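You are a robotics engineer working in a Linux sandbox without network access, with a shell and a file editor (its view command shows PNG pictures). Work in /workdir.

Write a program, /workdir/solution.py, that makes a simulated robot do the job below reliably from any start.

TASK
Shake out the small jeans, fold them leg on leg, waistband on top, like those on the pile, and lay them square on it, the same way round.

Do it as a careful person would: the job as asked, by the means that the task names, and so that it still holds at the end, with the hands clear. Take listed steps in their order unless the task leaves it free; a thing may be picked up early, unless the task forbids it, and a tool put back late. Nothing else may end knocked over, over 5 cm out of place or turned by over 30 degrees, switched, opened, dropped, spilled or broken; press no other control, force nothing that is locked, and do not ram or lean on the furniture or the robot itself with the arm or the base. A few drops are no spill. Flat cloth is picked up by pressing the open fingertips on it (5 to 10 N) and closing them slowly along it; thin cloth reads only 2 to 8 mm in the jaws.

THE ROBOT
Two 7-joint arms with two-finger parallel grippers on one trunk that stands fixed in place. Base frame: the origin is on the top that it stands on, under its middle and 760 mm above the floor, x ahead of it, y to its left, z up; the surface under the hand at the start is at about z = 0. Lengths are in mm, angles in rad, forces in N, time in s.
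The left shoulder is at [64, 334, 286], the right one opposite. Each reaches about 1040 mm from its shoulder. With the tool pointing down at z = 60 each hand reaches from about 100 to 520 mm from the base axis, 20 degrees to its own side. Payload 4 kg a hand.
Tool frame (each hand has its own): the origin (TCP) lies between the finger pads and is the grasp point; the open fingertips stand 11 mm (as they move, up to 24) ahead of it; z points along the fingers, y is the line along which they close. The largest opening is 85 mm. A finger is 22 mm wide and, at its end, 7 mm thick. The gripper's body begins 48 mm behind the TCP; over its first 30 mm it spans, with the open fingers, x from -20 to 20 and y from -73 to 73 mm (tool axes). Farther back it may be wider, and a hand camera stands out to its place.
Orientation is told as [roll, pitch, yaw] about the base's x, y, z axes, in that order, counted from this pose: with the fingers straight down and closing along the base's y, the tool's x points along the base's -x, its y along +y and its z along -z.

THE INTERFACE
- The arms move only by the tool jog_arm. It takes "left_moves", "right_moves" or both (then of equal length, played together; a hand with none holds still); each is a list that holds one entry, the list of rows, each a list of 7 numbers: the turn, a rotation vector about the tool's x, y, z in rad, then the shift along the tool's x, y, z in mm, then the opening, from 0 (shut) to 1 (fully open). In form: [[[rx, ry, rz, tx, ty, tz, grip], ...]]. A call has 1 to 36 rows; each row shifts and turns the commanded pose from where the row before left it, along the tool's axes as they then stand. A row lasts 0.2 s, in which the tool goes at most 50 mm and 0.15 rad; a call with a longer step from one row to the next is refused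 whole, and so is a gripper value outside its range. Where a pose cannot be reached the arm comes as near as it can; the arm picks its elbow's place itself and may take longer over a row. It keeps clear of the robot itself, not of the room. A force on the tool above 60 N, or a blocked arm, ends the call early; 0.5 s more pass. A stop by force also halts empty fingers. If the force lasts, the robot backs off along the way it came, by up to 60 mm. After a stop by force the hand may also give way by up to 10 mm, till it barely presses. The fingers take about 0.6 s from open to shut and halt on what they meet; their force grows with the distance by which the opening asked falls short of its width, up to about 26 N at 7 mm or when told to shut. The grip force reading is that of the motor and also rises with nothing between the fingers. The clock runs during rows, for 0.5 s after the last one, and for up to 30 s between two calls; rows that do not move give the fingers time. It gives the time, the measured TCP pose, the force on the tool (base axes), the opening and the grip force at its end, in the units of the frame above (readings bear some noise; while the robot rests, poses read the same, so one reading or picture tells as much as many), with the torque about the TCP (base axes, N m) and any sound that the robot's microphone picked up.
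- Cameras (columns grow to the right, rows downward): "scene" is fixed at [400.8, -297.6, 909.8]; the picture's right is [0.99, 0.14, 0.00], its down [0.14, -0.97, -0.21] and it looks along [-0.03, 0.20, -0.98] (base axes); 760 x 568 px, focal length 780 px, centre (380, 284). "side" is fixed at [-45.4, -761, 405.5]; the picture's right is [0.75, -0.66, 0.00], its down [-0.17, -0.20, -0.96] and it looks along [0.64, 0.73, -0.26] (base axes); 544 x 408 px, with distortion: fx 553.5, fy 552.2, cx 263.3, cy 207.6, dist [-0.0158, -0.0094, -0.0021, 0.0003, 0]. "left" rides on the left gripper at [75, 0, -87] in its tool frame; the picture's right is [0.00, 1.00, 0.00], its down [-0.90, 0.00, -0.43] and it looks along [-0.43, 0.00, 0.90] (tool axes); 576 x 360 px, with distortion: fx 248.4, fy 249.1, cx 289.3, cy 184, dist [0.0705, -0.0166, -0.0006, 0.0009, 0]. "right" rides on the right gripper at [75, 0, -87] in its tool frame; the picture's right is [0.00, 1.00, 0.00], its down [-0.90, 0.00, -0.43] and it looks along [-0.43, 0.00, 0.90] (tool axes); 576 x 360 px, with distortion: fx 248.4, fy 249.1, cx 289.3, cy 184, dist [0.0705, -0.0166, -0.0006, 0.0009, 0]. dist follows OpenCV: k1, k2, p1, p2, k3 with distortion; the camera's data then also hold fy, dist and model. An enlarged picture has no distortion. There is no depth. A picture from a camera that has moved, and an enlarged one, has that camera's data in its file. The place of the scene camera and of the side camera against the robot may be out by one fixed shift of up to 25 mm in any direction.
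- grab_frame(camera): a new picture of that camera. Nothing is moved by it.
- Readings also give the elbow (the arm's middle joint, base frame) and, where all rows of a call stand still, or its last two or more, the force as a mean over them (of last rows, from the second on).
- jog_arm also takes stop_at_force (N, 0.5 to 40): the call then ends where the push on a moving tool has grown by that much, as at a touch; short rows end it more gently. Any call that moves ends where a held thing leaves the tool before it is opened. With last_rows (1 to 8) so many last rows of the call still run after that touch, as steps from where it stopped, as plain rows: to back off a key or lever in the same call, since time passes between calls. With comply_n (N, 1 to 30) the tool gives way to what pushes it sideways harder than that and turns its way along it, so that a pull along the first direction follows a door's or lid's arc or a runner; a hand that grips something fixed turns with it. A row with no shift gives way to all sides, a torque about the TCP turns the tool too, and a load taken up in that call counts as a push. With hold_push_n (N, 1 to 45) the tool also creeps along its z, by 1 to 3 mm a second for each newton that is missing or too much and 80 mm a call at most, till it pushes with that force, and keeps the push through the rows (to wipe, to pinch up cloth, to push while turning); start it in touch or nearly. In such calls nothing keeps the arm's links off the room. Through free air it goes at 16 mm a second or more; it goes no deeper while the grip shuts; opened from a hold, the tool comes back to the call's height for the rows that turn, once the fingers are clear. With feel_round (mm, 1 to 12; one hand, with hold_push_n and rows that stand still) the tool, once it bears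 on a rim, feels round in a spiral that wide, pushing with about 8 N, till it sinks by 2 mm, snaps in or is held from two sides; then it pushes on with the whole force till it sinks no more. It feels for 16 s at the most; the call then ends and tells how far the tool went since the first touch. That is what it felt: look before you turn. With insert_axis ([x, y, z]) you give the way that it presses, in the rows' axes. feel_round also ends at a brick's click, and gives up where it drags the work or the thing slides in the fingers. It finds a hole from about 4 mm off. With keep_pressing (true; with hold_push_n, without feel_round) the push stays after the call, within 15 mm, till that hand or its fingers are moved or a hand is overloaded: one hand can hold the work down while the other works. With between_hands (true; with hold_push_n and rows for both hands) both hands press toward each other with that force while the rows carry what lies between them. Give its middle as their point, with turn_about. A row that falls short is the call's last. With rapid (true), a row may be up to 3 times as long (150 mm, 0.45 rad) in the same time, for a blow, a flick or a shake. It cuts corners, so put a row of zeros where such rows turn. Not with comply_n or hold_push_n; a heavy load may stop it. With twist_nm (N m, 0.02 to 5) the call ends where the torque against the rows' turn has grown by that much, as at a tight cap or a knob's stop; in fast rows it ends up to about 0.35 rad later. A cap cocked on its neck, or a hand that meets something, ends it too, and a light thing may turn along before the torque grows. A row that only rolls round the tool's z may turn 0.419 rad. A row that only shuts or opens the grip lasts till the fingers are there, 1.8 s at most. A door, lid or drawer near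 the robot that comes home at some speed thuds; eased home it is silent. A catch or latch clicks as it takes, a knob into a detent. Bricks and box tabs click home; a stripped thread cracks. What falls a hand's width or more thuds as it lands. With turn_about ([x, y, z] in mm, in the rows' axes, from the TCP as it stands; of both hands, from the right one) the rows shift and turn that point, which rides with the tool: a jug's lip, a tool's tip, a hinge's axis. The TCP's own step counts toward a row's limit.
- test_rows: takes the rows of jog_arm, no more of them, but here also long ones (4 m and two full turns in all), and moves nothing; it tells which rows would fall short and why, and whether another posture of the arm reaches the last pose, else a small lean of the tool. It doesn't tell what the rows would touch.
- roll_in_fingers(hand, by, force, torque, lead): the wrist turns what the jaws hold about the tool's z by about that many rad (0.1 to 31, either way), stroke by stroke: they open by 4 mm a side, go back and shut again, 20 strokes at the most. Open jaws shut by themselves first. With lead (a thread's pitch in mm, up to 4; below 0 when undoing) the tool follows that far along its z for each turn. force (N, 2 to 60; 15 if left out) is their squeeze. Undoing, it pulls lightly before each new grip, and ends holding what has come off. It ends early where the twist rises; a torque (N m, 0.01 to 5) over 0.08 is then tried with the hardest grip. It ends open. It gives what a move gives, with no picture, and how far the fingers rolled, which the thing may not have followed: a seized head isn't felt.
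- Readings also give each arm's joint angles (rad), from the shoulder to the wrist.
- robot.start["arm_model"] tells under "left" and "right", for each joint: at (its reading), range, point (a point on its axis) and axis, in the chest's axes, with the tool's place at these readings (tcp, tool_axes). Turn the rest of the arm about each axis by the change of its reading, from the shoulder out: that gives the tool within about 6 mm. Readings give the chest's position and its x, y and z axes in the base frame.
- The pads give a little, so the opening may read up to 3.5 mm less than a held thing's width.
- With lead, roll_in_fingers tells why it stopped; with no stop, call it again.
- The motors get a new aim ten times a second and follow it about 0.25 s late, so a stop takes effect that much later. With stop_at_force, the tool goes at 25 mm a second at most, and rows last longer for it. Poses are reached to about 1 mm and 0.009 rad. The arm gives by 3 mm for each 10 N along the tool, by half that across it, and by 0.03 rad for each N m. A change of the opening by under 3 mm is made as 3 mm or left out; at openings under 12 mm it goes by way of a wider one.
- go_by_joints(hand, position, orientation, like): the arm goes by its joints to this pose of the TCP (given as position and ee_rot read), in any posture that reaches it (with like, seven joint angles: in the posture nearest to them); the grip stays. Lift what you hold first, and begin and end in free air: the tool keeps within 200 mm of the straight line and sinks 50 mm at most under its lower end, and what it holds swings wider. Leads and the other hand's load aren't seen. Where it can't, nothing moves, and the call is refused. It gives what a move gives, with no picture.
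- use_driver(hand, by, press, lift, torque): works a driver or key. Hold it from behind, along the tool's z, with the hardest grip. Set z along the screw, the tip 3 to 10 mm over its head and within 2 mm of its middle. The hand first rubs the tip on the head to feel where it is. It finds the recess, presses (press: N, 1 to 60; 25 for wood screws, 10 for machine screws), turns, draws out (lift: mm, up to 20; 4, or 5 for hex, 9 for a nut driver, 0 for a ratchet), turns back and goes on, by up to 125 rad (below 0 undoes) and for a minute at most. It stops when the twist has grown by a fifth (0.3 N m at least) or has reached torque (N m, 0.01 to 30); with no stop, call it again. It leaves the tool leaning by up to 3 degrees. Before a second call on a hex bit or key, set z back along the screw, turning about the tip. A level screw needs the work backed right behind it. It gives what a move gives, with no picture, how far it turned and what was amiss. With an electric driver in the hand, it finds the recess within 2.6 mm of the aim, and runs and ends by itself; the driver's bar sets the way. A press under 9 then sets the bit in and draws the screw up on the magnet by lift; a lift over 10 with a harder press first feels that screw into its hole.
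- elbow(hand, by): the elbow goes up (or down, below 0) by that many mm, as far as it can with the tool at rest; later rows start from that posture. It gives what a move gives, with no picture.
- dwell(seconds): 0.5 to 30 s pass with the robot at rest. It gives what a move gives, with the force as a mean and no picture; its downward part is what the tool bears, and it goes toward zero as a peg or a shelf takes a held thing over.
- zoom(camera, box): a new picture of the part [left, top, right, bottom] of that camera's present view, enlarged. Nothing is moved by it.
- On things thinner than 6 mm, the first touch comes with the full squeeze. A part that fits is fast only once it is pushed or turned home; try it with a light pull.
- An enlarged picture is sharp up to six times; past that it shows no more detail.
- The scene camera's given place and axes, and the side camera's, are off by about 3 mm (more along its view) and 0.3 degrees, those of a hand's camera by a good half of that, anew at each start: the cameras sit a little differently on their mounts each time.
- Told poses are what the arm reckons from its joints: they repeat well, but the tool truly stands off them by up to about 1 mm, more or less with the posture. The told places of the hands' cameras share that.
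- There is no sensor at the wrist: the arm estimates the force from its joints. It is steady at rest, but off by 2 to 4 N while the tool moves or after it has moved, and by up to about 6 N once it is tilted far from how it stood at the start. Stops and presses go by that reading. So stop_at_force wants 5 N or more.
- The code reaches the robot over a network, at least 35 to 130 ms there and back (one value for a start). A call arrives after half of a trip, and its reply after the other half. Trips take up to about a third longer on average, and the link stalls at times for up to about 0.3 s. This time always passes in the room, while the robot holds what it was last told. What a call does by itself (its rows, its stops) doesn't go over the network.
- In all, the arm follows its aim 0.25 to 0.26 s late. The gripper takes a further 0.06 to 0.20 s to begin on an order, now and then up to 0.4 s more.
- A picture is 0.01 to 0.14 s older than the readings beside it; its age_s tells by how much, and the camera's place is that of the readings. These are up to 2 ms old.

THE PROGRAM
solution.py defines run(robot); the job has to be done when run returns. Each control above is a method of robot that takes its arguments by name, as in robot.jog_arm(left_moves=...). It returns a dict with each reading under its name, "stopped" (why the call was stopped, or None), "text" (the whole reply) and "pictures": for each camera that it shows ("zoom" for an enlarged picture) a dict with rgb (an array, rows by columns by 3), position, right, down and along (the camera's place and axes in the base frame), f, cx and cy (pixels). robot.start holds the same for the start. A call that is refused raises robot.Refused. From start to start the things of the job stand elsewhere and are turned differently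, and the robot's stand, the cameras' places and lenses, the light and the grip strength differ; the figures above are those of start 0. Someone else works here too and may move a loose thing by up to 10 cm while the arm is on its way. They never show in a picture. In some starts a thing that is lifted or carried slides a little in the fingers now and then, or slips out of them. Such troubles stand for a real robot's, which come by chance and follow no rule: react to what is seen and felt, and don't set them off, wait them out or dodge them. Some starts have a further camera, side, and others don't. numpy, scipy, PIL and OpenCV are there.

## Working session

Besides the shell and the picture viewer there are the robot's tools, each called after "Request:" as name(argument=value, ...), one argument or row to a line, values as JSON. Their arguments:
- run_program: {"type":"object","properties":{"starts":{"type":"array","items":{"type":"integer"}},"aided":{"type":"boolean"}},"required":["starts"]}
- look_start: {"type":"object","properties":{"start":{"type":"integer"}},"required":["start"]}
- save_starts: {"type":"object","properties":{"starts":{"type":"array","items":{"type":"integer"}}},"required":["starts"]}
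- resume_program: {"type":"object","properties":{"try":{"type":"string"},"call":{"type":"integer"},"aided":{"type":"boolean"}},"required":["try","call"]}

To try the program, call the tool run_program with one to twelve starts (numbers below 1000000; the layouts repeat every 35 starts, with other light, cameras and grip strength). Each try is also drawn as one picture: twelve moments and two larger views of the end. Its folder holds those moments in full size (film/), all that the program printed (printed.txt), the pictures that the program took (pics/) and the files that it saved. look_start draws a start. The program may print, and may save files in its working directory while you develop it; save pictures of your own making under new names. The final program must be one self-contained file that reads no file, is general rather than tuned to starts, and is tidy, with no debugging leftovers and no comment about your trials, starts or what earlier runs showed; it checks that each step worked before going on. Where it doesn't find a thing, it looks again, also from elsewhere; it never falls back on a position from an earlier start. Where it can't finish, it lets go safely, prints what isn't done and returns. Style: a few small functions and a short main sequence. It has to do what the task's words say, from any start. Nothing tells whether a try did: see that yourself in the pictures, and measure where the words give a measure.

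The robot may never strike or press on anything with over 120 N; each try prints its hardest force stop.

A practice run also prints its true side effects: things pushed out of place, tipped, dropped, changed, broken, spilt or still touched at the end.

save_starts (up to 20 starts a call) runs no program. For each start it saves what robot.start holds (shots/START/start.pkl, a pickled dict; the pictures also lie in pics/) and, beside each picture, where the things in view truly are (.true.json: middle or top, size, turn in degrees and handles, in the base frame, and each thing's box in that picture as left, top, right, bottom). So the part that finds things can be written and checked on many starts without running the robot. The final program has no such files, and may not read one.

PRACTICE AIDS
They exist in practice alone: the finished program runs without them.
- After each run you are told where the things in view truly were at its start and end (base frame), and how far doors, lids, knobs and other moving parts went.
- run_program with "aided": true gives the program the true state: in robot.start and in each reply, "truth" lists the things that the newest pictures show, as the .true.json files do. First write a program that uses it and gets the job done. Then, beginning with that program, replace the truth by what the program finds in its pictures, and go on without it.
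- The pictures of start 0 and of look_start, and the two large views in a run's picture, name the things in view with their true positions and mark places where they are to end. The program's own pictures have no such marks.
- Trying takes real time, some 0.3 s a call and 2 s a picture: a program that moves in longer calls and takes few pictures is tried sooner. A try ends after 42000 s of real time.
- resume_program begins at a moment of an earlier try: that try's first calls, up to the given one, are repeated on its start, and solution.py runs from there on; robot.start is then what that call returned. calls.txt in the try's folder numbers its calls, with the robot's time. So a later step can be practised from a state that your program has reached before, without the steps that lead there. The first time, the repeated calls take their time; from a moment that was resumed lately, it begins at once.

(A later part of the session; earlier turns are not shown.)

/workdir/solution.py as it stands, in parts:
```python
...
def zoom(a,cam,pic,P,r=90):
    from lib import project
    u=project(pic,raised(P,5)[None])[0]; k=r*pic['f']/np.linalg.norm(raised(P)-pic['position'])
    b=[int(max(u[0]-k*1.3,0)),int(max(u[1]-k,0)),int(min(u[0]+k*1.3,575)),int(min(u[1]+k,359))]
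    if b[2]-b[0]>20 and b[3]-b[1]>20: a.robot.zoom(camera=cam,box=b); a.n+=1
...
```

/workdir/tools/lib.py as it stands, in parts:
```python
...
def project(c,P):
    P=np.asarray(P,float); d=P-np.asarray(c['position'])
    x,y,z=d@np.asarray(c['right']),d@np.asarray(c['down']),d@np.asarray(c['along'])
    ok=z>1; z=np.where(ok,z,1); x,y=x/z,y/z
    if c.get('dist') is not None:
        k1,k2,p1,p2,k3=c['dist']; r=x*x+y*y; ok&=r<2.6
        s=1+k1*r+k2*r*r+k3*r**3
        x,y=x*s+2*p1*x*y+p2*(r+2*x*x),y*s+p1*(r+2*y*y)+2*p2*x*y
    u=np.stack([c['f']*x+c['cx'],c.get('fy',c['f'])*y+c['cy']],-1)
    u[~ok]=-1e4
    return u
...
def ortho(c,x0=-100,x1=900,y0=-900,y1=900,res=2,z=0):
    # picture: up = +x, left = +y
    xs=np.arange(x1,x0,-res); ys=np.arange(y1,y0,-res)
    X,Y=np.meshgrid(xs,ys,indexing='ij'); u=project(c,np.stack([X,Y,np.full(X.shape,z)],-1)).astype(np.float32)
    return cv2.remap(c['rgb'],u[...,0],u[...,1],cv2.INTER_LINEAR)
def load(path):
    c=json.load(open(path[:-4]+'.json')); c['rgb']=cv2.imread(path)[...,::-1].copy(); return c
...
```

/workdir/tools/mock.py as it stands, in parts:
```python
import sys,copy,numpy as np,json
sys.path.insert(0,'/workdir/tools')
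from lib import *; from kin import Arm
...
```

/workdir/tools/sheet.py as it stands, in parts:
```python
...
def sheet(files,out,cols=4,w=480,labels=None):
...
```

```bash
cd /workdir; for s in 3 10 13 15 16 19 24 27 28 31 33 34; do echo "== $s $(head -1 runs/008_start$s/log.txt)"; grep -E "close|test|^tail|stopped|Trouble|Error|!!" runs/008_start$s/log.txt | sed -E 's/q\[[^]]*\]//g; s/L\[[^]]*\]//g' | cut -c1-210; done
```

```text
== 3 variant 0 Grip(width=50,inset=35,push=7,gap=0,onesided=0)
#8 [28.6/374] close s12 l:[287,367,400] w85.1 F[0,0,1]   r:[476,-199,28] w6.8 F[0,1,7]   
tail [477.7,61.3] [0.1,1.0] 120.6
#17 [45.2/867] close s1 l:[476,26,30] w7.6 F[1,-2,7]   r:[401,-299,789] w5.5 F[-2,-3,-2]   
#18 [46.2/900] test s1 l:[474,27,76] w7.6 F[0,0,0]   r:[401,-299,789] w5.5 F[-2,-4,-2]   
== 10 variant 7 Grip(width=36,inset=26,push=7,gap=0,onesided=1)
#8 [25.4/245] close s13 l:[286,366,400] w85.2 F[2,-2,1]   r:[498,-152,28] w7.2 F[1,-1,8]   
tail [484.5,63.5] [0.1,1.0] 113.6
#17 [42.9/732] close s3 l:[480,22,29] w7.6 F[-1,0,8]   r:[400,-300,790] w5.5 F[0,1,-1]   
#18 [43.9/769] test s3 l:[479,22,75] w7.6 F[0,-1,-2]   r:[400,-300,790] w5.5 F[0,1,-1]   
tail [370.9,-52.5] [0.0,-1.0] 83.9
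#31 [70.0/1463] close s1 l:[401,299,789] w7.2 F[4,-1,-3]   r:[369,-12,29] w8.4 F[3,-4,6]   
#32 [71.0/1486] test s1 l:[401,299,788] w7.2 F[4,-1,-3]   r:[369,-11,77] w6.0 F[1,-1,1]   
== 13 variant 10 Grip(width=44,inset=5,push=7,gap=0,onesided=1)
#8 [25.7/255] close s0 l:[336,368,400] w85.3 F[1,0,0]   r:[503,-174,28] w7.1 F[0,1,7]   
tail [502.9,45.1] [0.1,1.0] 92.8
#17 [42.9/785] close s2 l:[501,22,31] w2.4 F[1,0,6]   r:[400,-300,790] w6.4 F[2,2,-2]   
#18 [44.6/835] test s2 l:[499,20,76] w2.0 F[1,-1,-1]   r:[400,-300,790] w6.4 F[2,2,-2]   
tail [483.2,-118.8] [-0.1,-1.0] 112.8
#31 [69.3/1326] close s0 l:[402,300,789] w2.0 F[2,2,-3]   r:[486,-96,27] w8.4 F[0,-2,8]   
#32 [71.1/1360] test s0 l:[402,300,789] w2.0 F[2,2,-3]   r:[485,-95,72] w8.4 F[0,1,0]   
#53 [115.5/1980] close s0 l:[619,168,28] w3.2 F[2,0,7]   r:[594,-337,29] w8.0 F[2,2,7]   
#69 [132.9/2249] close s0 l:[461,215,30] w0.0 F[0,-2,7]   r:[269,-424,29] w2.4 F[-1,-2,7]   
== 15 variant 1 Grip(width=36,inset=26,push=7,gap=0,onesided=1)
#8 [30.7/457] close s13 l:[286,366,400] w85.2 F[2,0,2]   r:[448,-188,29] w6.8 F[1,0,8]   
tail [531.7,21.4] [0.3,0.9] 117.6
#17 [51.6/1093] close s2 l:[521,-18,31] w8.8 F[1,1,7]   r:[399,-301,790] w5.6 F[-1,0,-1]   
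#18 [53.3/1144] test s2 l:[519,-18,76] w8.8 F[-1,-2,1]   r:[399,-301,790] w5.6 F[-1,0,-1]   
== 16 variant 4 Grip(width=44,inset=5,push=7,gap=0,onesided=1)
#8 [29.0/397] close s12 l:[286,366,400] w85.1 F[0,0,1]   r:[496,-205,28] w7.6 F[3,2,7]   
tail [502.4,54.0] [0.2,1.0] 125.9
#17 [50.4/1066] close s1 l:[499,31,32] w8.2 F[1,1,7]   r:[400,-300,789] w6.3 F[0,-1,-2]   
#18 [51.4/1098] test s2 l:[497,31,79] w7.9 F[1,0,0]   r:[400,-300,789] w6.3 F[1,0,-2]   
#21 [54.9/1199] lift2 s1 l:[543,58,800] w0.0 F[-1,0,2]   r:[275,60,800] w6.3 F[0,-2,-1]   stopped in row 11 (left hand): the held thing left the tool; the commanded pose is now the
    raise Trouble(self.now['stopped'] or 'a pose is out of reach')
core.Trouble: stopped in row 11 (left hand): the held thing left the tool; the commanded pose is now the measured one
== 19 variant 3 Grip(width=50,inset=35,push=7,gap=8,onesided=0)
#8 [24.8/206] close s12 l:[286,366,400] w85.2 F[1,0,0]   r:[452,-174,28] w6.7 F[1,0,6]   
tail [415.4,-22.5] [-0.4,0.9] 104.2
#17 [44.7/781] close s0 l:[429,-58,27] w6.0 F[1,-1,8]   r:[402,-300,789] w5.3 F[0,0,-2]   
#18 [45.9/814] test s0 l:[427,-56,73] w5.3 F[1,-1,1]   r:[402,-300,789] w5.3 F[0,0,-2]   
== 24 variant 5 Grip(width=44,inset=10,push=7,gap=5,onesided=1)
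#8 [30.0/439] close s11 l:[287,366,400] w85.2 F[3,-1,0]   r:[474,-183,29] w7.8 F[0,1,6]   
tail [462.7,14.9] [-0.3,0.9] 117.0
#17 [46.7/965] close s0 l:[473,-13,31] w5.3 F[1,2,7]   r:[402,-299,789] w4.0 F[1,1,0]   
#18 [48.2/1003] test s1 l:[472,-13,78] w4.7 F[2,0,0]   r:[402,-299,789] w4.0 F[1,1,0]   stopped in row 2 (left hand): the held thing left the tool; the commanded pose is now the 
    a.move(240,False,'test',**{h:[Pose(a.pose(h).at+50*UP)]}); a.pic(h,'scene',tag='pinched')
    raise Trouble(self.now['stopped'] or 'a pose is out of reach')
core.Trouble: stopped in row 2 (left hand): the held thing left the tool; the commanded pose is now the measured one
== 27 variant 11 Grip(width=44,inset=10,push=7,gap=5,onesided=1)
#8 [23.1/220] close s13 l:[286,366,400] w85.3 F[1,0,-1]   r:[440,-170,29] w7.3 F[0,4,7]   
tail [516.3,93.3] [0.2,1.0] 116.7
#17 [39.3/656] close s2 l:[512,64,30] w4.4 F[0,2,7]   r:[400,-300,789] w6.5 F[2,1,-1]   
#18 [40.3/682] test s2 l:[510,64,77] w4.7 F[0,0,-1]   r:[400,-300,789] w6.5 F[2,1,-1]   stopped in row 2 (left hand): the held thing left the tool; the commanded pose is now the 
    a.move(240,False,'test',**{h:[Pose(a.pose(h).at+50*UP)]}); a.pic(h,'scene',tag='pinched')
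    raise Trouble(self.now['stopped'] or 'a pose is out of reach')
core.Trouble: stopped in row 2 (left hand): the held thing left the tool; the commanded pose is now the measured one
== 28 variant 8 Grip(width=60,inset=10,push=7,gap=0,onesided=1)
#8 [28.4/389] close s13 l:[286,367,400] w85.0 F[0,0,0]   r:[486,-199,28] w8.2 F[-1,2,7]   
tail [461.3,86.5] [0.0,1.0] 104.4
#17 [45.1/903] close s1 l:[462,50,30] w6.2 F[1,1,7]   r:[401,-299,788] w4.3 F[0,0,-1]   
#18 [46.1/935] test s0 l:[461,50,77] w5.9 F[2,0,-2]   r:[401,-299,788] w4.3 F[0,0,-1]   
tail [452.3,-71.2] [-0.2,-1.0] 110.6
#31 [67.1/1461] close s0 l:[401,300,791] w5.1 F[0,0,-3]   r:[462,-36,27] w5.9 F[1,-2,6]   
#32 [68.0/1481] test s0 l:[401,300,791] w5.1 F[0,0,-3]   r:[460,-35,74] w5.9 F[0,0,-1]   
== 31 variant 2 Grip(width=60,inset=10,push=7,gap=0,onesided=1)
#8 [23.5/215] close s13 l:[286,366,400] w85.2 F[1,-1,1]   r:[504,-178,28] w7.2 F[1,1,6]   
tail [388.5,-15.3] [-0.5,0.9] 111.1
#17 [41.3/735] close s0 l:[408,-47,28] w8.8 F[-1,0,8]   r:[400,-300,790] w5.6 F[2,-1,0]   
#18 [43.1/782] test s0 l:[406,-48,72] w8.8 F[3,-2,1]   r:[400,-300,790] w5.6 F[2,-1,0]   
== 33 variant 6 Grip(width=50,inset=35,push=7,gap=0,onesided=0)
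#8 [25.2/267] close s12 l:[286,366,400] w85.2 F[0,0,1]   r:[505,-166,29] w8.0 F[0,2,7]   
#11 [35.6/548] tail s5 l:[356,144,400] w85.2 F[0,1,1]   r:[402,-294,795] w6.8 F[-3,-1,1]   stopped in row 14 (right hand): the held thing left the tool; the commanded pose is now th
    raise Trouble(self.now['stopped'] or 'a pose is out of reach')
core.Trouble: stopped in row 14 (right hand): the held thing left the tool; the commanded pose is now the measured one
== 34 variant 9 Grip(width=50,inset=35,push=7,gap=8,onesided=0)
#8 [29.6/395] close s0 l:[386,371,400] w85.3 F[-1,0,-1]   r:[586,-175,28] w7.6 F[-1,1,7]   
tail [524.9,35.1] [0.3,1.0] 120.8
#17 [49.0/984] close s1 l:[517,-3,31] w10.4 F[0,-1,7]   r:[402,-299,789] w4.3 F[-2,3,-2]   
#18 [50.8/1041] test s1 l:[515,-1,74] w9.7 F[1,1,1]   r:[402,-299,789] w4.3 F[-2,2,-2]   
#23 [57.4/1218] lift s1 l:[413,-38,976] w7.6 F[-1,1,-2]   r:[334,-322,507] w81.4 F[-1,2,0]   stopped in row 5 (left hand): the held thing left the tool; the commanded pose is now the 
    raise Trouble(self.now['stopped'] or 'a pose is out of reach')
core.Trouble: stopped in row 5 (left hand): the held thing left the tool; the commanded pose is now the measured one
```

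```bash
cd /workdir; cat > tools/tagged.py <<'E'
import sys,re,glob; sys.path.insert(0,'/workdir/tools')
from lib import *; from sheet import sheet
def tagged(run,cam,tag,k=0):
    L=[l for l in open(run+'/log.txt') if re.match(rf'#\d+ pic {cam} {tag}$',l.strip())]
    if len(L)<=k or not L: return None
    n=int(L[k].split()[0][1:]); c=glob.glob(f'{run}/pics/{n:03d}_{cam}.png')+glob.glob(f'{run}/pics/{n+2:03d}_{cam}.png')
    allc=[l for l in open(run+'/log.txt') if re.match(rf'#\d+ pic {cam} ',l)]
    fs=[f for f in sorted(glob.glob(f'{run}/pics/*_{cam}.png')) if not f.endswith(f'000_{cam}.png')]
    return fs[allc.index(L[k])]
def runs(n): return sorted(glob.glob(f'/workdir/runs/{n:03d}_start*'),key=lambda r:int(r.split('start')[-1]))
def name(r): return r.split('start')[-1]+' '+open(r+'/log.txt').readline().strip()[8:11]
def both(r,tag,box,res=1.6,z=5,k=0):
    a,b=tagged(r,'left',tag,k),tagged(r,'right',tag,k)
    if not a: return None
    A,B=load(a),load(b); oa,ob=ortho(A,*box,res,z),ortho(B,*box,res,z)
    m=int((box[3]-(A['position'][1]+B['position'][1])/2)/res); oa[:,m:]=ob[:,m:]
    return oa[...,::-1].copy()
E
python3 - <<'E'
import sys; sys.path.insert(0,'/workdir/tools')
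from tagged import *
R=[r for r in runs(8) if tagged(r,'left','flat')]
sheet([both(r,'flat',(150,700,-520,340),1.3) for r in R],'viz/a.png',3,660,[name(r) for r in R])
E
```

```text
(no output)
```

View /workdir/viz/a.png

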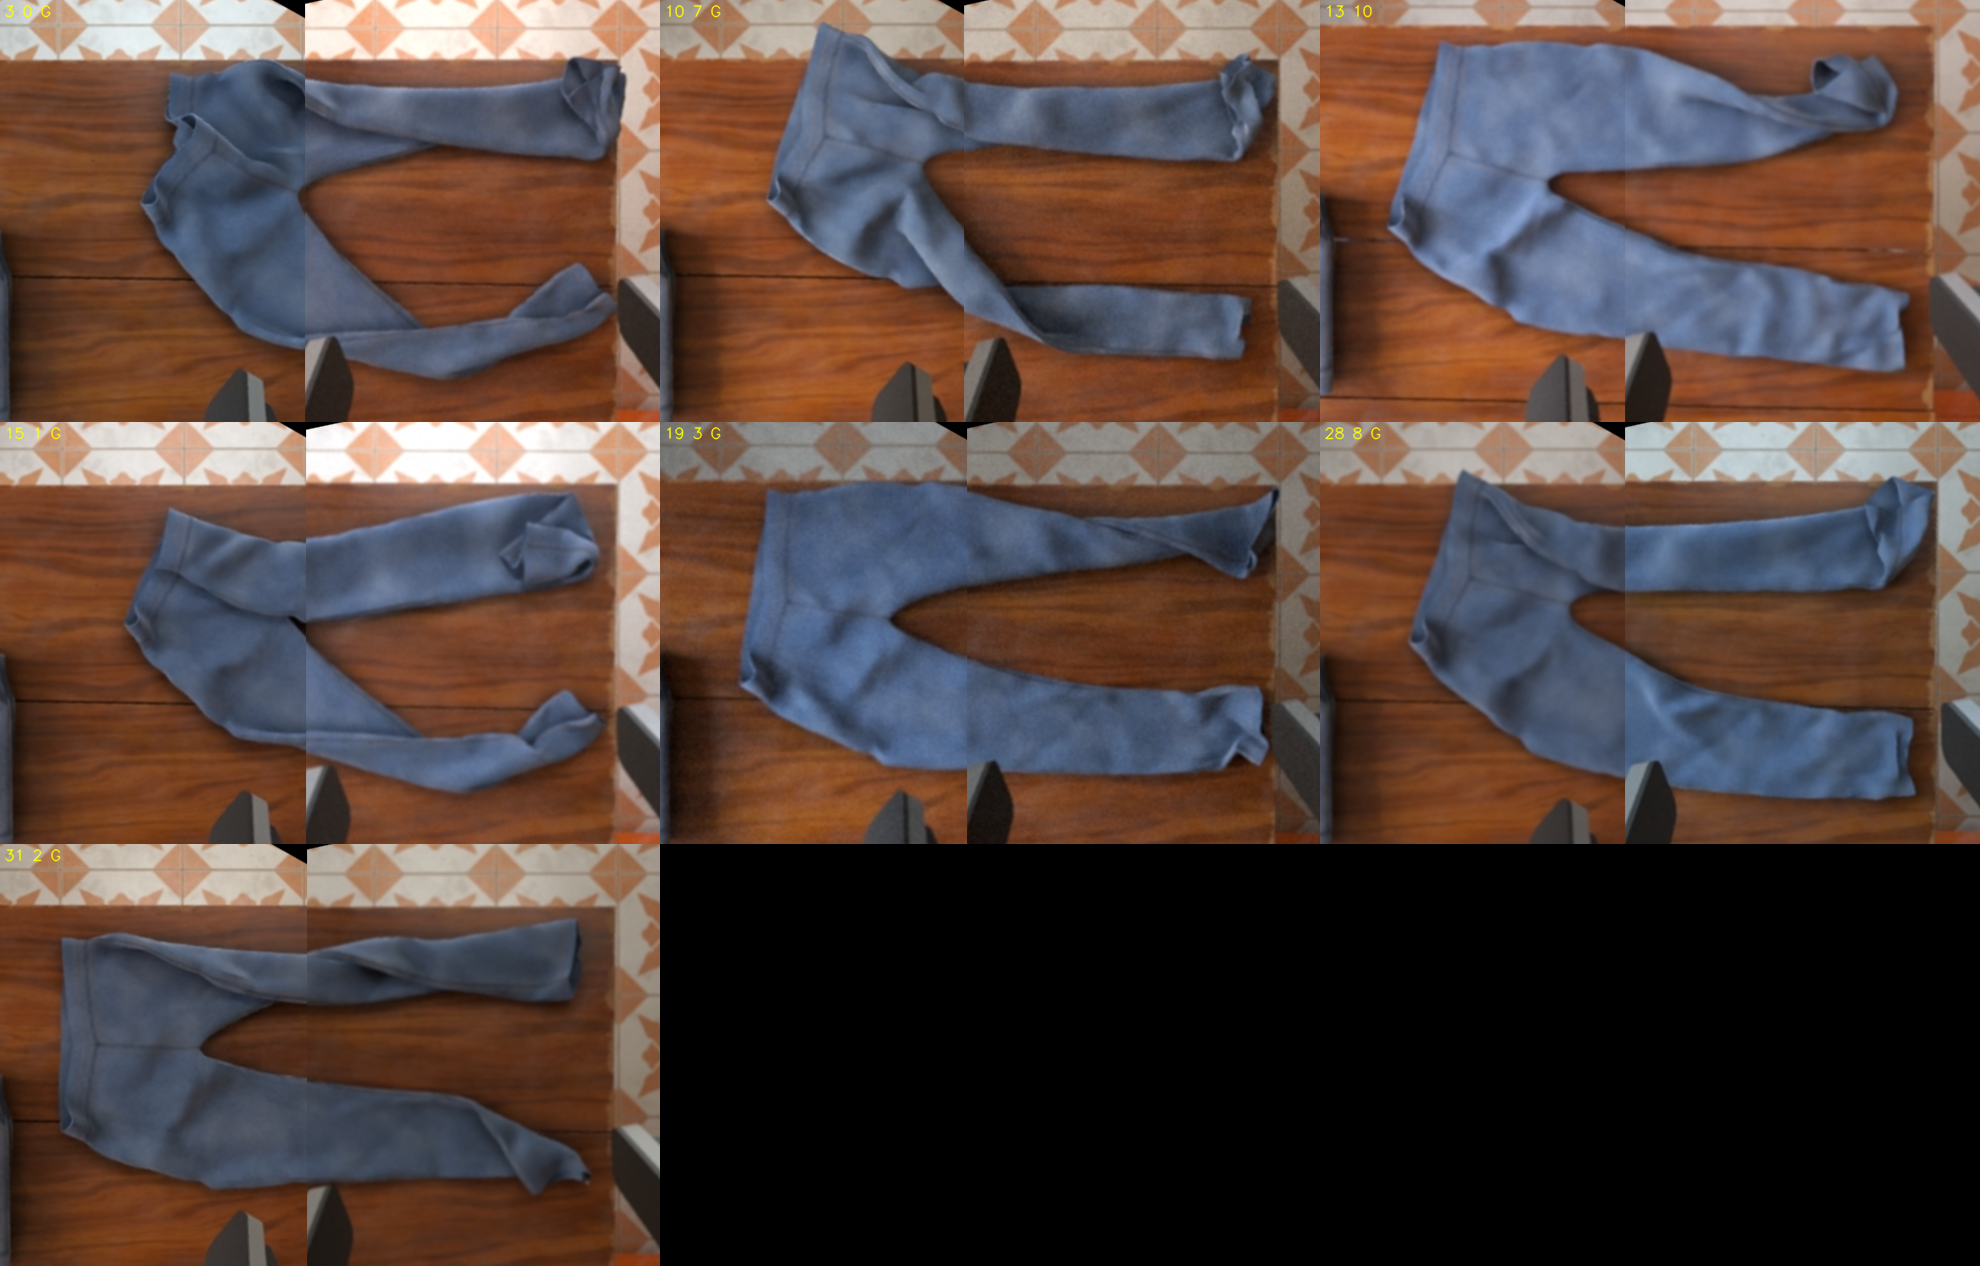

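```bash
cd /workdir; python3 - <<'E'
import sys; sys.path.insert(0,'/workdir/tools')
from tagged import *
ims=[];L=[]
for r in runs(8):
    z=sorted(glob.glob(r+'/pics/*zoom.png')); p=tagged(r,'left','pinched')
    if not z: continue
    ims+=[z[0], cv2.imread(p)[90:300,150:430].copy() if p else np.zeros((210,280,3),np.uint8)]
    f=tagged(r,'left','flat'); zz=[q for q in z if f and q.split('/')[-1]>f.split('/')[-1]][:2]
    ims+=[zz[1] if len(zz)>1 else np.zeros((210,280,3),np.uint8), zz[0] if zz else np.zeros((210,280,3),np.uint8)]
    L+=[name(r)+' tail','pinched','hem2 after','hem1 after']
sheet(ims,'viz/a.png',8,250,L)
r='/workdir/runs/008_start13'
ims=[tagged(r,'scene','folded held'),both(r,'strip',(150,700,-520,340),1.3),tagged(r,'scene','over pile'),tagged(r,'side','over pile'),tagged(r,'left','over pile'),tagged(r,'right','over pile'),tagged(r,'side','hem in'),tagged(r,'right','hem released'),tagged(r,'left','end')]
sheet(ims,'viz/b.png',3,600)
E
sed -n '/flat/,$p' runs/008_start13/log.txt | sed -E 's/F\[[^]]*\]//g' | grep -v "pic " | cut -c1-190
```

```text
    T {'centre': [450,-112,8],'top_z': 45,'own_corners': [[222,-419,14],[611,-358,27],[644,184,14],[404,244,28]],'lies_open': 0.82,'neck': [519,219,2]}
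#50 [105.8/1799] over s0 l:[634,164,135] w44.4  L[-1,0] q[-0.2,1.2,-1.4,1.1,1.2,1.6,0.9] r:[611,-334,137] w43.5  L[0,0] q[-2.6,-1.1,-1.7,1.3,-1.1,1.6,-0.7] 
#51 [107.0/1806] down s0 l:[636,164,30] w44.4  L[0,0] q[-0.2,1.4,-1.3,1.2,1.3,1.4,0.8] r:[611,-334,30] w43.5  L[0,0] q[-2.6,-1.3,-1.8,1.4,-1.3,1.4,-0.6] 
#52 [108.3/1827] press s0 l:[636,164,25] w44.8  L[0,0] q[-0.2,1.4,-1.3,1.2,1.3,1.4,0.8] r:[612,-334,28] w44.0  L[0,0] q[-2.6,-1.3,-1.8,1.4,-1.3,1.4,-0.6] 
#53 [115.5/1980] close s0 l:[619,168,28] w3.2  L[1,0] q[-0.2,1.3,-1.3,1.3,1.3,1.4,0.8] r:[594,-337,29] w8.0  L[1,0] q[-2.6,-1.3,-1.8,1.5,-1.3,1.4,-0.5] 
#54 [119.2/2055] fold s0 l:[424,214,39] w3.2  L[0,0] q[-0.5,1.2,-1.4,2.0,1.3,1.2,0.3] r:[251,-387,40] w7.1  L[-12,4] q[-2.6,-1.1,-1.7,2.4,-1.1,1.1,0.3] 
    T {'centre': [345,-100,11],'top_z': 42,'own_corners': [[216,-418,9],[248,-406,29],[430,234,19],[400,250,24]],'lies_open': 0.5,'neck': [516,213,4]}
#58 [121.0/2105] open s0 l:[424,214,39] w45.6  L[0,0] q[-0.5,1.2,-1.4,2.0,1.3,1.2,0.3] r:[251,-388,41] w45.2  L[-12,4] q[-2.6,-1.1,-1.7,2.4,-1.1,1.1,0.3] 
#59 [122.2/2127] off s0 l:[400,221,139] w45.6  L[0,0] q[-0.6,1.0,-1.6,2.0,1.1,1.3,0.4] r:[226,-392,140] w45.2  L[-12,4] q[-2.5,-0.8,-1.4,2.4,-0.7,1.3,0.1] 
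#60 [124.4/2141] look s0 l:[365,162,400] w85.3  L[22,-12] q[-1.2,0.5,-2.3,1.8,0.6,1.3,-0.7] r:[353,-272,399] w85.3  L[25,4] q[-1.3,-0.6,-0.6,1.9,-0.7,1.5,0.9] 
    T {'centre': [348,-101,11],'top_z': 40,'own_corners': [[228,-419,9],[250,-420,20],[424,228,22],[396,251,22]],'lies_open': 0.51,'neck': [515,213,3]}
strip [464.3,239.8] 160.1 [260.8,-445.8] 118.1 710.7
#66 [127.7/2154] over s0 l:[464,236,142] w44.4  L[0,0] q[-0.5,0.9,-1.3,1.8,0.9,1.2,-0.9] r:[267,-441,143] w44.0  L[-13,2] q[-2.7,-0.6,-1.7,2.2,-0.5,1.1,1.1] 
#67 [128.9/2165] down s0 l:[464,234,32] w44.4  L[0,0] q[-0.4,1.0,-1.1,1.9,1.2,1.0,-1.1] r:[268,-442,34] w44.0  L[-13,2] q[-2.9,-0.8,-2.1,2.3,-0.9,0.8,1.3] 
#68 [130.3/2196] press s0 l:[464,233,28] w44.8  L[0,-1] q[-0.4,1.1,-1.1,1.9,1.2,1.0,-1.1] r:[266,-442,28] w44.0  L[-13,3] q[-2.9,-0.8,-2.1,2.3,-0.9,0.8,1.3] 
#69 [132.9/2249] close s0 l:[461,215,30] w0.0  L[0,0] q[-0.4,1.0,-1.1,1.9,1.2,1.0,-1.1] r:[269,-424,29] w2.4  L[-12,2] q[-2.9,-0.8,-2.1,2.3,-0.9,0.8,1.3] 
#70 [135.8/2305] raise s0 l:[390,47,466] w0.0  L[0,-1] q[0.1,0.6,-1.4,0.9,0.6,2.0,-1.0] r:[338,-235,375] w2.4  L[-13,2] q[-1.9,-0.5,-1.5,1.5,-0.4,1.9,0.2] 
#71 [140.3/2415] carry s0 l:[478,413,445] w0.0  L[2,0] q[-0.9,0.6,-1.5,1.1,0.6,1.9,1.2] r:[190,433,353] w2.4  L[-17,44] q[-1.5,-1.0,-1.8,0.9,-1.8,1.5,-2.3] 
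#72 [142.2/2451] wait s0 l:[478,413,445] w0.0  L[2,0] q[-0.9,0.6,-1.5,1.1,0.6,1.9,1.2] r:[188,434,352] w2.4  L[-17,44] q[-1.5,-1.0,-1.8,0.9,-1.8,1.5,-2.3] 
    T {'centre': [324,92,59],'top_z': 342,'own_corners': [[229,-420,9],[184,465,309],[424,235,22],[394,255,17]],'lies_open': 0.61,'neck': [514,214,2]}
#77 [144.5/2507] lower s0 l:[501,414,306] w0.0  L[2,0] q[-0.9,0.7,-1.4,1.4,0.7,1.5,1.1] r:[200,434,220] w2.4  L[-17,44] q[-1.5,-1.1,-1.9,1.2,-1.9,1.4,-2.0] 
#78 [146.6/2559] hem in s0 l:[501,414,306] w0.0  L[2,0] q[-0.9,0.7,-1.4,1.5,0.7,1.5,1.1] r:[337,448,105] w2.4  L[-17,44] q[-1.8,-1.4,-2.0,0.8,-2.0,1.3,-2.0] 
    T {'centre': [332,94,23],'top_z': 101,'own_corners': [[229,-420,9],[314,478,72],[424,235,22],[394,255,17]],'lies_open': 0.64,'neck': [514,214,2]}
#81 [148.0/2596] open s0 l:[501,414,306] w0.0  L[2,0] q[-0.9,0.7,-1.4,1.5,0.7,1.5,1.1] r:[336,448,104] w45.2  L[-17,44] q[-1.8,-1.4,-2.0,0.8,-2.0,1.3,-2.0] 
#82 [149.2/2608] off s0 l:[501,414,305] w0.0  L[2,0] q[-0.9,0.7,-1.4,1.5,0.7,1.5,1.1] r:[336,428,204] w45.2  L[-17,44] q[-1.8,-1.2,-1.9,0.9,-1.9,1.5,-2.0] 
#83 [153.1/2623] away s0 l:[501,414,306] w0.0  L[2,0] q[-0.9,0.7,-1.4,1.5,0.7,1.5,1.1] r:[366,123,399] w85.3  L[2,30] q[-1.6,-0.7,-1.5,1.4,-1.2,1.7,0.8] 
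    T {'centre': [332,94,22],'top_z': 103,'own_corners': [[229,-420,9],[320,476,65],[424,235,22],[394,255,17]],'lies_open': 0.65,'neck': [514,214,2]}
#85 [156.6/2640] waist over s0 l:[220,388,117] w0.0  L[-12,-5] q[-1.4,0.7,-1.5,2.4,0.7,1.0,0.9] r:[366,123,399] w85.3  L[2,30] q[-1.6,-0.7,-1.5,1.4,-1.2,1.7,0.8] 
    T {'centre': [332,94,22],'top_z': 103,'own_corners': [[229,-420,9],[320,476,65],[424,235,22],[394,255,17]],'lies_open': 0.65,'neck': [514,214,2]}
#89 [158.0/2655] open s0 l:[221,387,117] w45.6  L[-12,-6] q[-1.3,0.7,-1.5,2.4,0.7,1.0,0.9] r:[366,123,399] w85.3  L[2,30] q[-1.6,-0.7,-1.5,1.4,-1.2,1.7,0.8] 
#90 [159.2/2661] off s0 l:[211,387,218] w45.6  L[-12,-6] q[-1.7,0.7,-1.9,2.2,0.5,1.3,1.1] r:[366,123,399] w85.3  L[2,30] q[-1.6,-0.7,-1.5,1.4,-1.2,1.7,0.8] 
#91 [161.4/2667] look s0 l:[318,389,330] w84.8  L[24,6] q[-2.6,0.5,-2.7,2.2,0.4,1.0,-0.4] r:[366,123,399] w85.3  L[2,30] q[-1.6,-0.7,-1.5,1.4,-1.2,1.7,0.8] 
    T {'centre': [332,94,22],'top_z': 103,'own_corners': [[229,-420,9],[320,476,65],[424,235,22],[394,255,17]],'lies_open': 0.65,'neck': [514,214,2]}
```

View /workdir/viz/a.png

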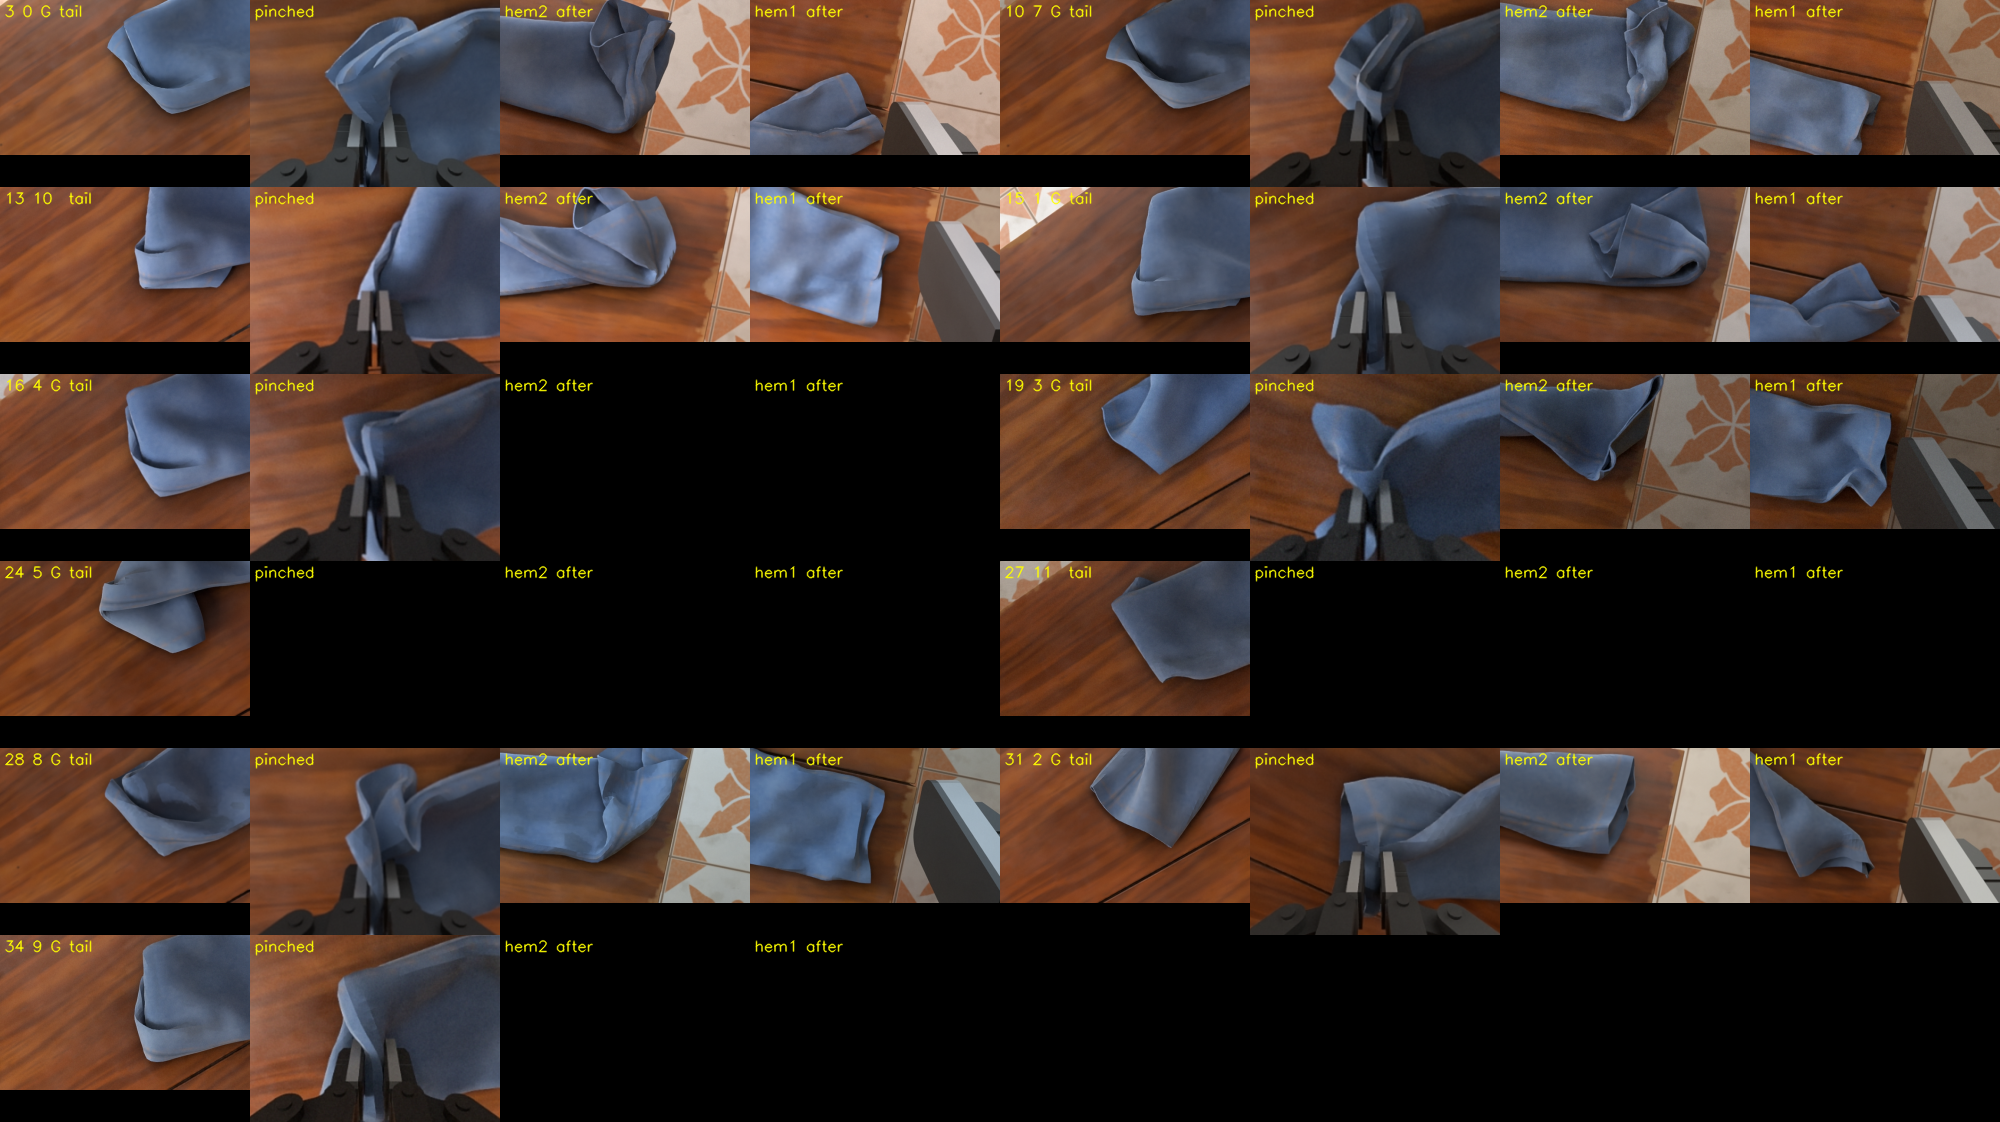

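View /workdir/viz/b.png

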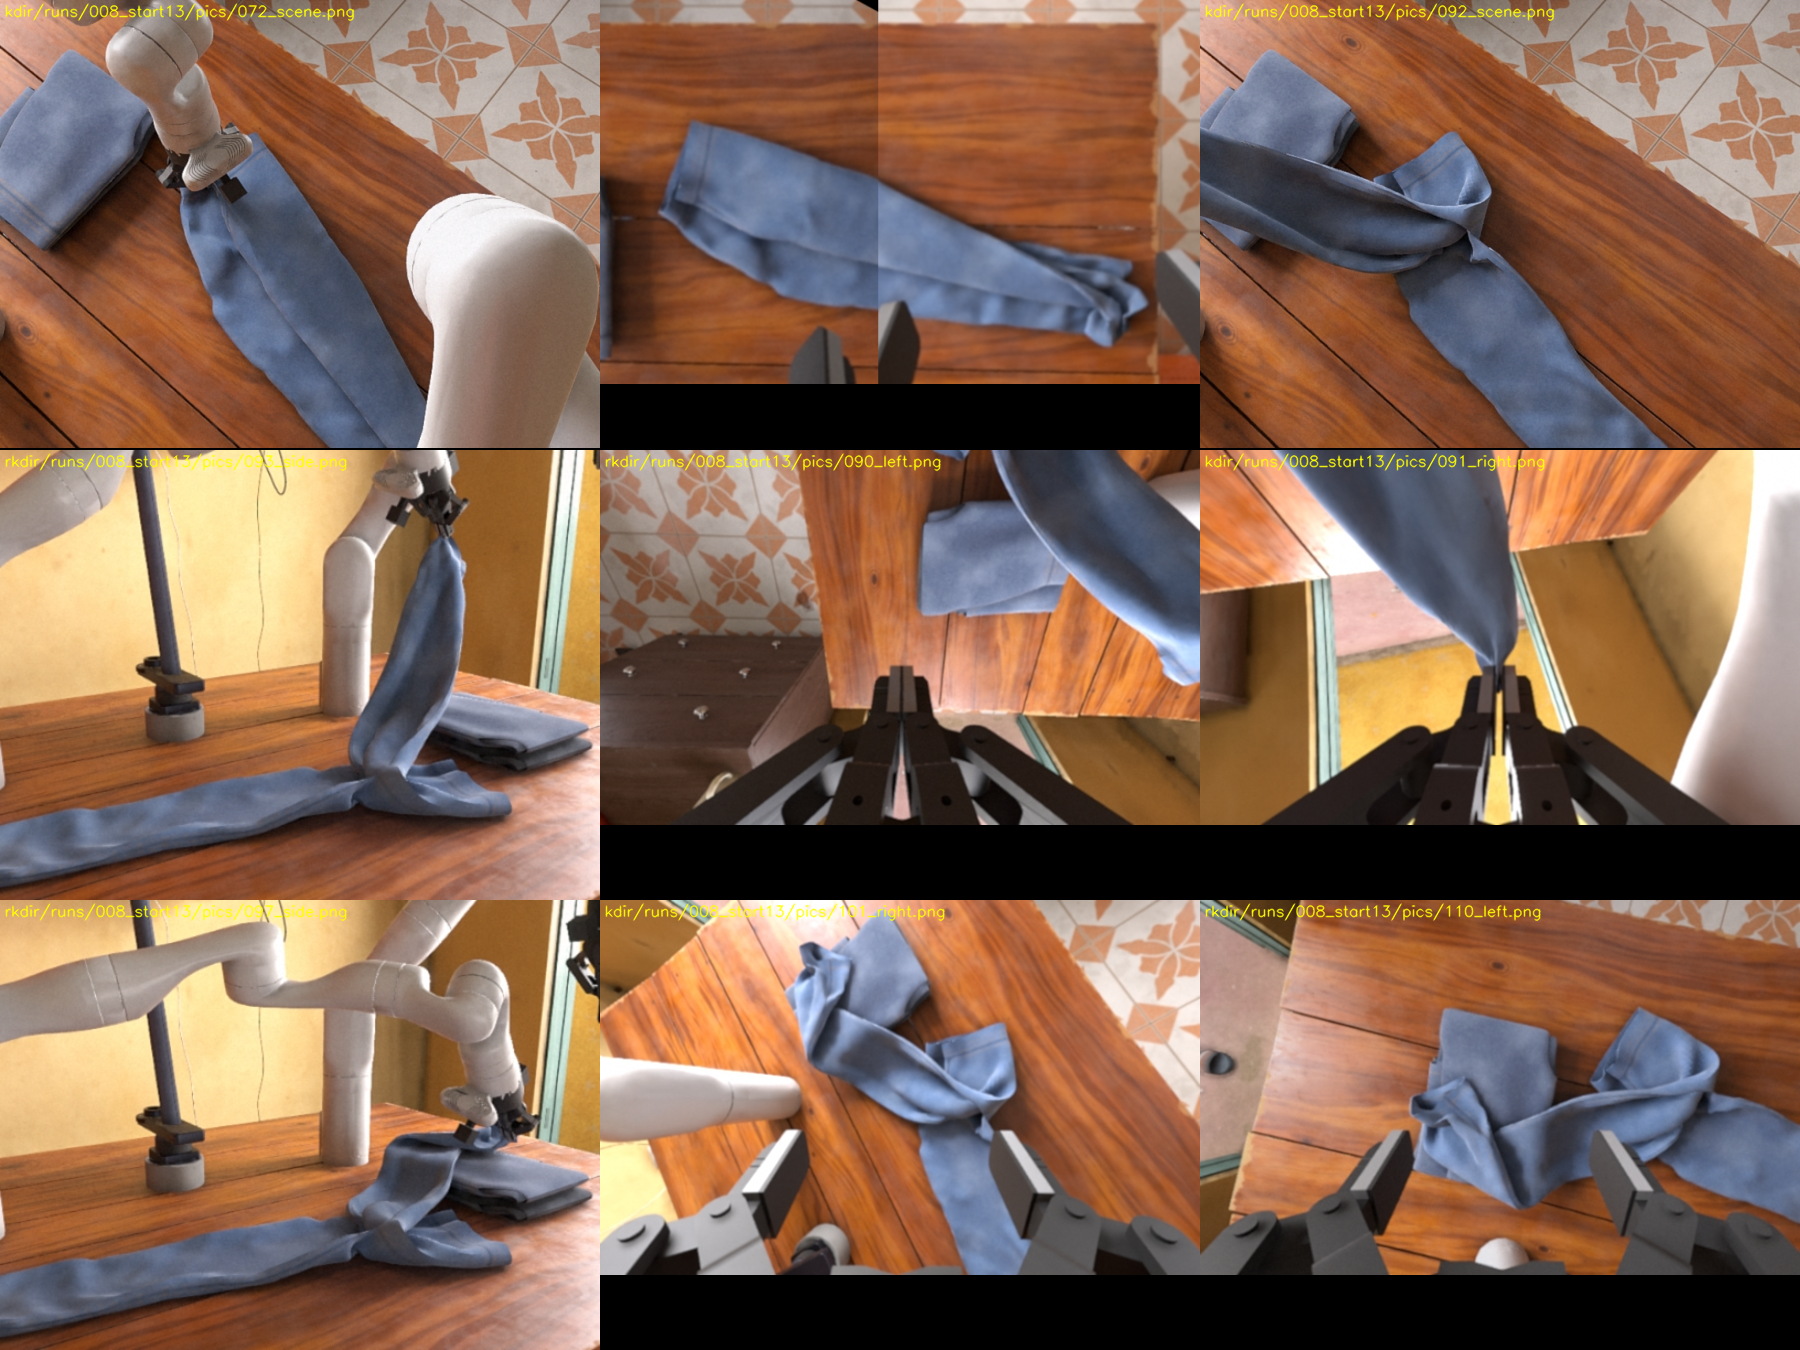

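```bash
cd /workdir; python3 - <<'E'
import sys; sys.path.insert(0,'/workdir/tools')
from tagged import *
Z=lambda s:sorted(glob.glob(f'/workdir/runs/008_start{s}/pics/*zoom.png'))
ims=[Z(3)[0],Z(13)[0],Z(34)[0],Z(13)[1],Z(28)[1],Z(10)[1],Z(13)[-3],Z(13)[-2]]
c=load(tagged('/workdir/runs/008_start19','scene','flat')); ims.append(ortho(c,200,640,-250,330,.8,5)[...,::-1].copy())
c=load(tagged('/workdir/runs/008_start3','right','heap')); ims.append(ortho(c,300,620,-270,150,.6,30)[...,::-1].copy())
ims+= [tagged('/workdir/runs/008_start3','side','hang'),tagged('/workdir/runs/008_start19','side','hang')]
sheet(ims,'viz/a.png',4,500)
E
for s in 3 19 28 13; do echo == $s; grep -E "lift|tail s|start|lay|look|both" runs/008_start$s/log.txt | sed -E 's/F\[[^]]*\]//g; s/ w[0-9.]+//g' | cut -c1-170 | head -9; done
```

```text
== 3
#9 [32.6/492] lift s1 l:[310,330,400]  L[25,1] q[-0.1,-0.5,-0.1,2.0,-0.0,1.2,0.1] r:[406,63,1058]  L[73,83] q[0.6,0.1,-0.3,0.6,0.1,0.5,-0.0] 
#11 [37.5/622] tail s5 l:[357,139,400]  L[23,-8] q[0.1,-0.2,-0.5,1.8,-0.0,1.1,0.0] r:[402,-300,789]  L[54,-6] q[-0.3,-0.2,-0.4,0.7,0.2,1.7,-0.1] 
#21 [49.7/1014] lift2 s1 l:[544,56,800]  L[54,-37] q[0.2,0.2,-0.4,0.6,-0.0,1.3,-0.5] r:[275,59,799]  L[52,34] q[-0.7,-0.3,-1.5,0.6,0.0,1.5,-0.9] 
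#25 [57.1/1257] start s1 l:[545,310,734]  L[45,-29] q[-0.6,0.2,-0.3,0.6,-0.6,1.6,0.0] r:[276,309,735]  L[39,55] q[-1.3,-0.5,-1.8,0.6,-0.6,1.1,-1.0] 
#27 [63.6/1450] lay s1 l:[545,-407,39]  L[21,-29] q[1.0,1.3,-0.2,0.6,0.3,0.6,-1.1] r:[273,-403,36]  L[-9,6] q[-1.1,0.8,-1.0,2.4,1.0,0.7,-0.7] 
#30 [70.5/1535] look s0 l:[353,163,399]  L[22,-13] q[0.3,-0.3,-0.1,1.9,-0.1,1.1,0.1] r:[342,-273,401]  L[25,5] q[-2.0,0.5,-2.6,1.9,0.4,1.2,-0.5] 
== 19
#9 [28.7/333] lift s1 l:[310,330,400]  L[25,1] q[-0.1,-0.5,-0.1,2.0,-0.0,1.2,0.1] r:[407,62,1057]  L[73,83] q[0.6,0.1,-0.4,0.6,0.1,0.5,-0.1] 
#11 [34.7/503] tail s5 l:[357,139,400]  L[23,-7] q[0.1,-0.2,-0.5,1.8,0.0,1.1,-0.0] r:[402,-300,789]  L[54,-7] q[-0.2,-0.1,-0.4,0.7,0.2,1.7,-0.1] 
#21 [50.1/933] lift2 s1 l:[544,57,798]  L[56,-33] q[0.4,0.1,-0.2,0.6,0.0,1.2,-0.5] r:[275,58,800]  L[52,34] q[-0.7,-0.2,-1.5,0.6,0.1,1.5,-0.9] 
#25 [59.5/1173] start s1 l:[546,308,734]  L[46,-25] q[-0.4,0.2,-0.0,0.6,-0.6,1.6,0.1] r:[275,309,736]  L[39,55] q[-1.3,-0.5,-1.8,0.6,-0.6,1.1,-1.0] 
#27 [67.0/1374] lay s1 l:[541,-407,41]  L[21,-29] q[1.0,1.3,-0.0,0.6,0.1,0.6,-1.1] r:[280,-402,36]  L[-8,7] q[-1.1,0.8,-0.9,2.4,0.9,0.7,-0.6] 
#30 [75.0/1486] look s0 l:[354,162,399]  L[22,-12] q[0.5,-0.3,0.0,1.9,0.0,1.1,-0.0] r:[343,-274,399]  L[24,5] q[-2.0,0.5,-2.6,1.9,0.4,1.2,-0.5] 
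== 28
#9 [32.3/512] lift s1 l:[310,330,399]  L[24,1] q[-0.1,-0.5,-0.1,2.0,-0.0,1.2,0.1] r:[408,66,1056]  L[73,83] q[0.6,0.1,-0.3,0.6,0.1,0.5,-0.1] 
#11 [37.8/674] tail s5 l:[357,139,399]  L[23,-6] q[0.1,-0.2,-0.5,1.8,0.0,1.1,0.0] r:[401,-299,788]  L[54,-6] q[-0.2,-0.2,-0.4,0.7,0.2,1.7,-0.1] 
#21 [48.8/1021] both s1 l:[451,20,749]  L[41,-32] q[0.4,0.1,-0.4,0.6,0.1,1.5,-0.7] r:[401,-298,789]  L[54,-6] q[-0.2,-0.2,-0.4,0.7,0.2,1.7,-0.1] 
#23 [53.7/1152] lift s1 l:[399,-60,1061]  L[79,-79] q[0.6,0.1,-0.5,0.6,0.5,0.5,-0.2] r:[310,-332,400]  L[30,-10] q[-0.2,-0.5,-0.2,2.0,0.1,1.1,-0.1] 
#25 [59.5/1292] tail s5 l:[401,300,791]  L[54,6] q[-0.2,-0.1,-0.4,0.7,0.2,1.7,-0.1] r:[358,-139,399]  L[25,1] q[-0.0,-0.2,-0.7,1.8,0.2,1.2,-0.1] 
#35 [72.4/1563] lift2 s1 l:[545,60,800]  L[65,-15] q[0.3,0.2,-0.8,0.6,0.9,1.4,-0.7] r:[276,61,799]  L[29,50] q[0.5,0.0,-0.6,0.6,0.1,1.5,-1.1] 
#39 [80.0/1692] start s0 l:[544,308,736]  L[48,-11] q[-0.7,0.2,-1.0,0.6,0.1,1.6,-0.1] r:[275,308,737]  L[29,59] q[1.1,0.4,-0.6,0.6,0.7,1.1,-1.5] 
#41 [87.5/1826] lay s1 l:[545,-405,38]  L[21,-29] q[0.9,1.4,-0.6,0.6,0.8,0.7,-1.3] r:[276,-405,37]  L[-8,6] q[-0.4,0.5,-0.1,2.4,-0.0,0.4,0.4] 
#44 [94.4/1888] look s0 l:[352,164,398]  L[22,-13] q[-0.3,-0.3,-0.5,1.9,-0.3,1.1,0.4] r:[343,-273,400]  L[24,5] q[-0.4,-0.4,-0.3,1.9,-0.2,1.2,0.3] 
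== 13
#9 [29.7/388] lift s1 l:[309,330,400]  L[25,1] q[-0.2,-0.5,-0.1,2.0,-0.1,1.2,0.1] r:[405,62,1056]  L[73,83] q[0.5,0.1,-0.5,0.6,0.2,0.5,-0.1] 
#11 [34.7/530] tail s5 l:[358,139,400]  L[23,-7] q[-0.0,-0.2,-0.5,1.8,0.0,1.1,0.0] r:[399,-301,790]  L[54,-7] q[-0.5,-0.2,-0.5,0.7,0.0,1.7,-0.0] 
#21 [47.3/910] both s2 l:[451,20,750]  L[41,-32] q[0.4,0.1,-0.5,0.6,0.2,1.5,-0.7] r:[400,-300,790]  L[54,-7] q[-0.5,-0.2,-0.5,0.7,0.0,1.7,-0.0] 
#23 [50.9/990] lift s1 l:[400,-60,1062]  L[79,-79] q[0.6,0.1,-0.4,0.6,0.4,0.5,-0.2] r:[309,-331,400]  L[30,-11] q[-0.4,-0.6,-0.3,2.0,-0.1,1.1,0.1] 
#25 [56.2/1097] tail s5 l:[402,301,790]  L[54,6] q[-0.3,-0.1,-0.4,0.7,0.2,1.7,-0.1] r:[358,-139,400]  L[25,1] q[-0.4,-0.3,-0.9,1.8,-0.0,1.1,0.0] 
#35 [74.5/1422] lift2 s1 l:[554,58,800]  L[66,-16] q[0.3,0.2,-0.8,0.6,0.9,1.3,-0.7] r:[283,59,800]  L[31,50] q[0.2,0.1,-1.0,0.6,0.2,1.5,-1.1] 
#39 [86.9/1620] start s0 l:[555,310,735]  L[49,-12] q[-0.8,0.2,-1.1,0.6,0.2,1.5,-0.2] r:[286,310,732]  L[31,58] q[1.0,0.4,-0.8,0.6,0.9,1.1,-1.5] 
#41 [94.2/1733] lay s1 l:[557,-404,37]  L[22,-30] q[0.8,1.4,-0.6,0.6,0.9,0.7,-1.3] r:[283,-408,40]  L[-8,5] q[-0.7,0.6,-0.4,2.4,0.4,0.4,-0.1] 
#44 [102.3/1787] look s0 l:[366,165,398]  L[22,-13] q[-1.3,0.4,-2.3,1.8,0.5,1.2,-0.5] r:[353,-274,400]  L[25,5] q[-1.0,-0.5,-0.5,1.9,-0.5,1.3,0.7] 
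```

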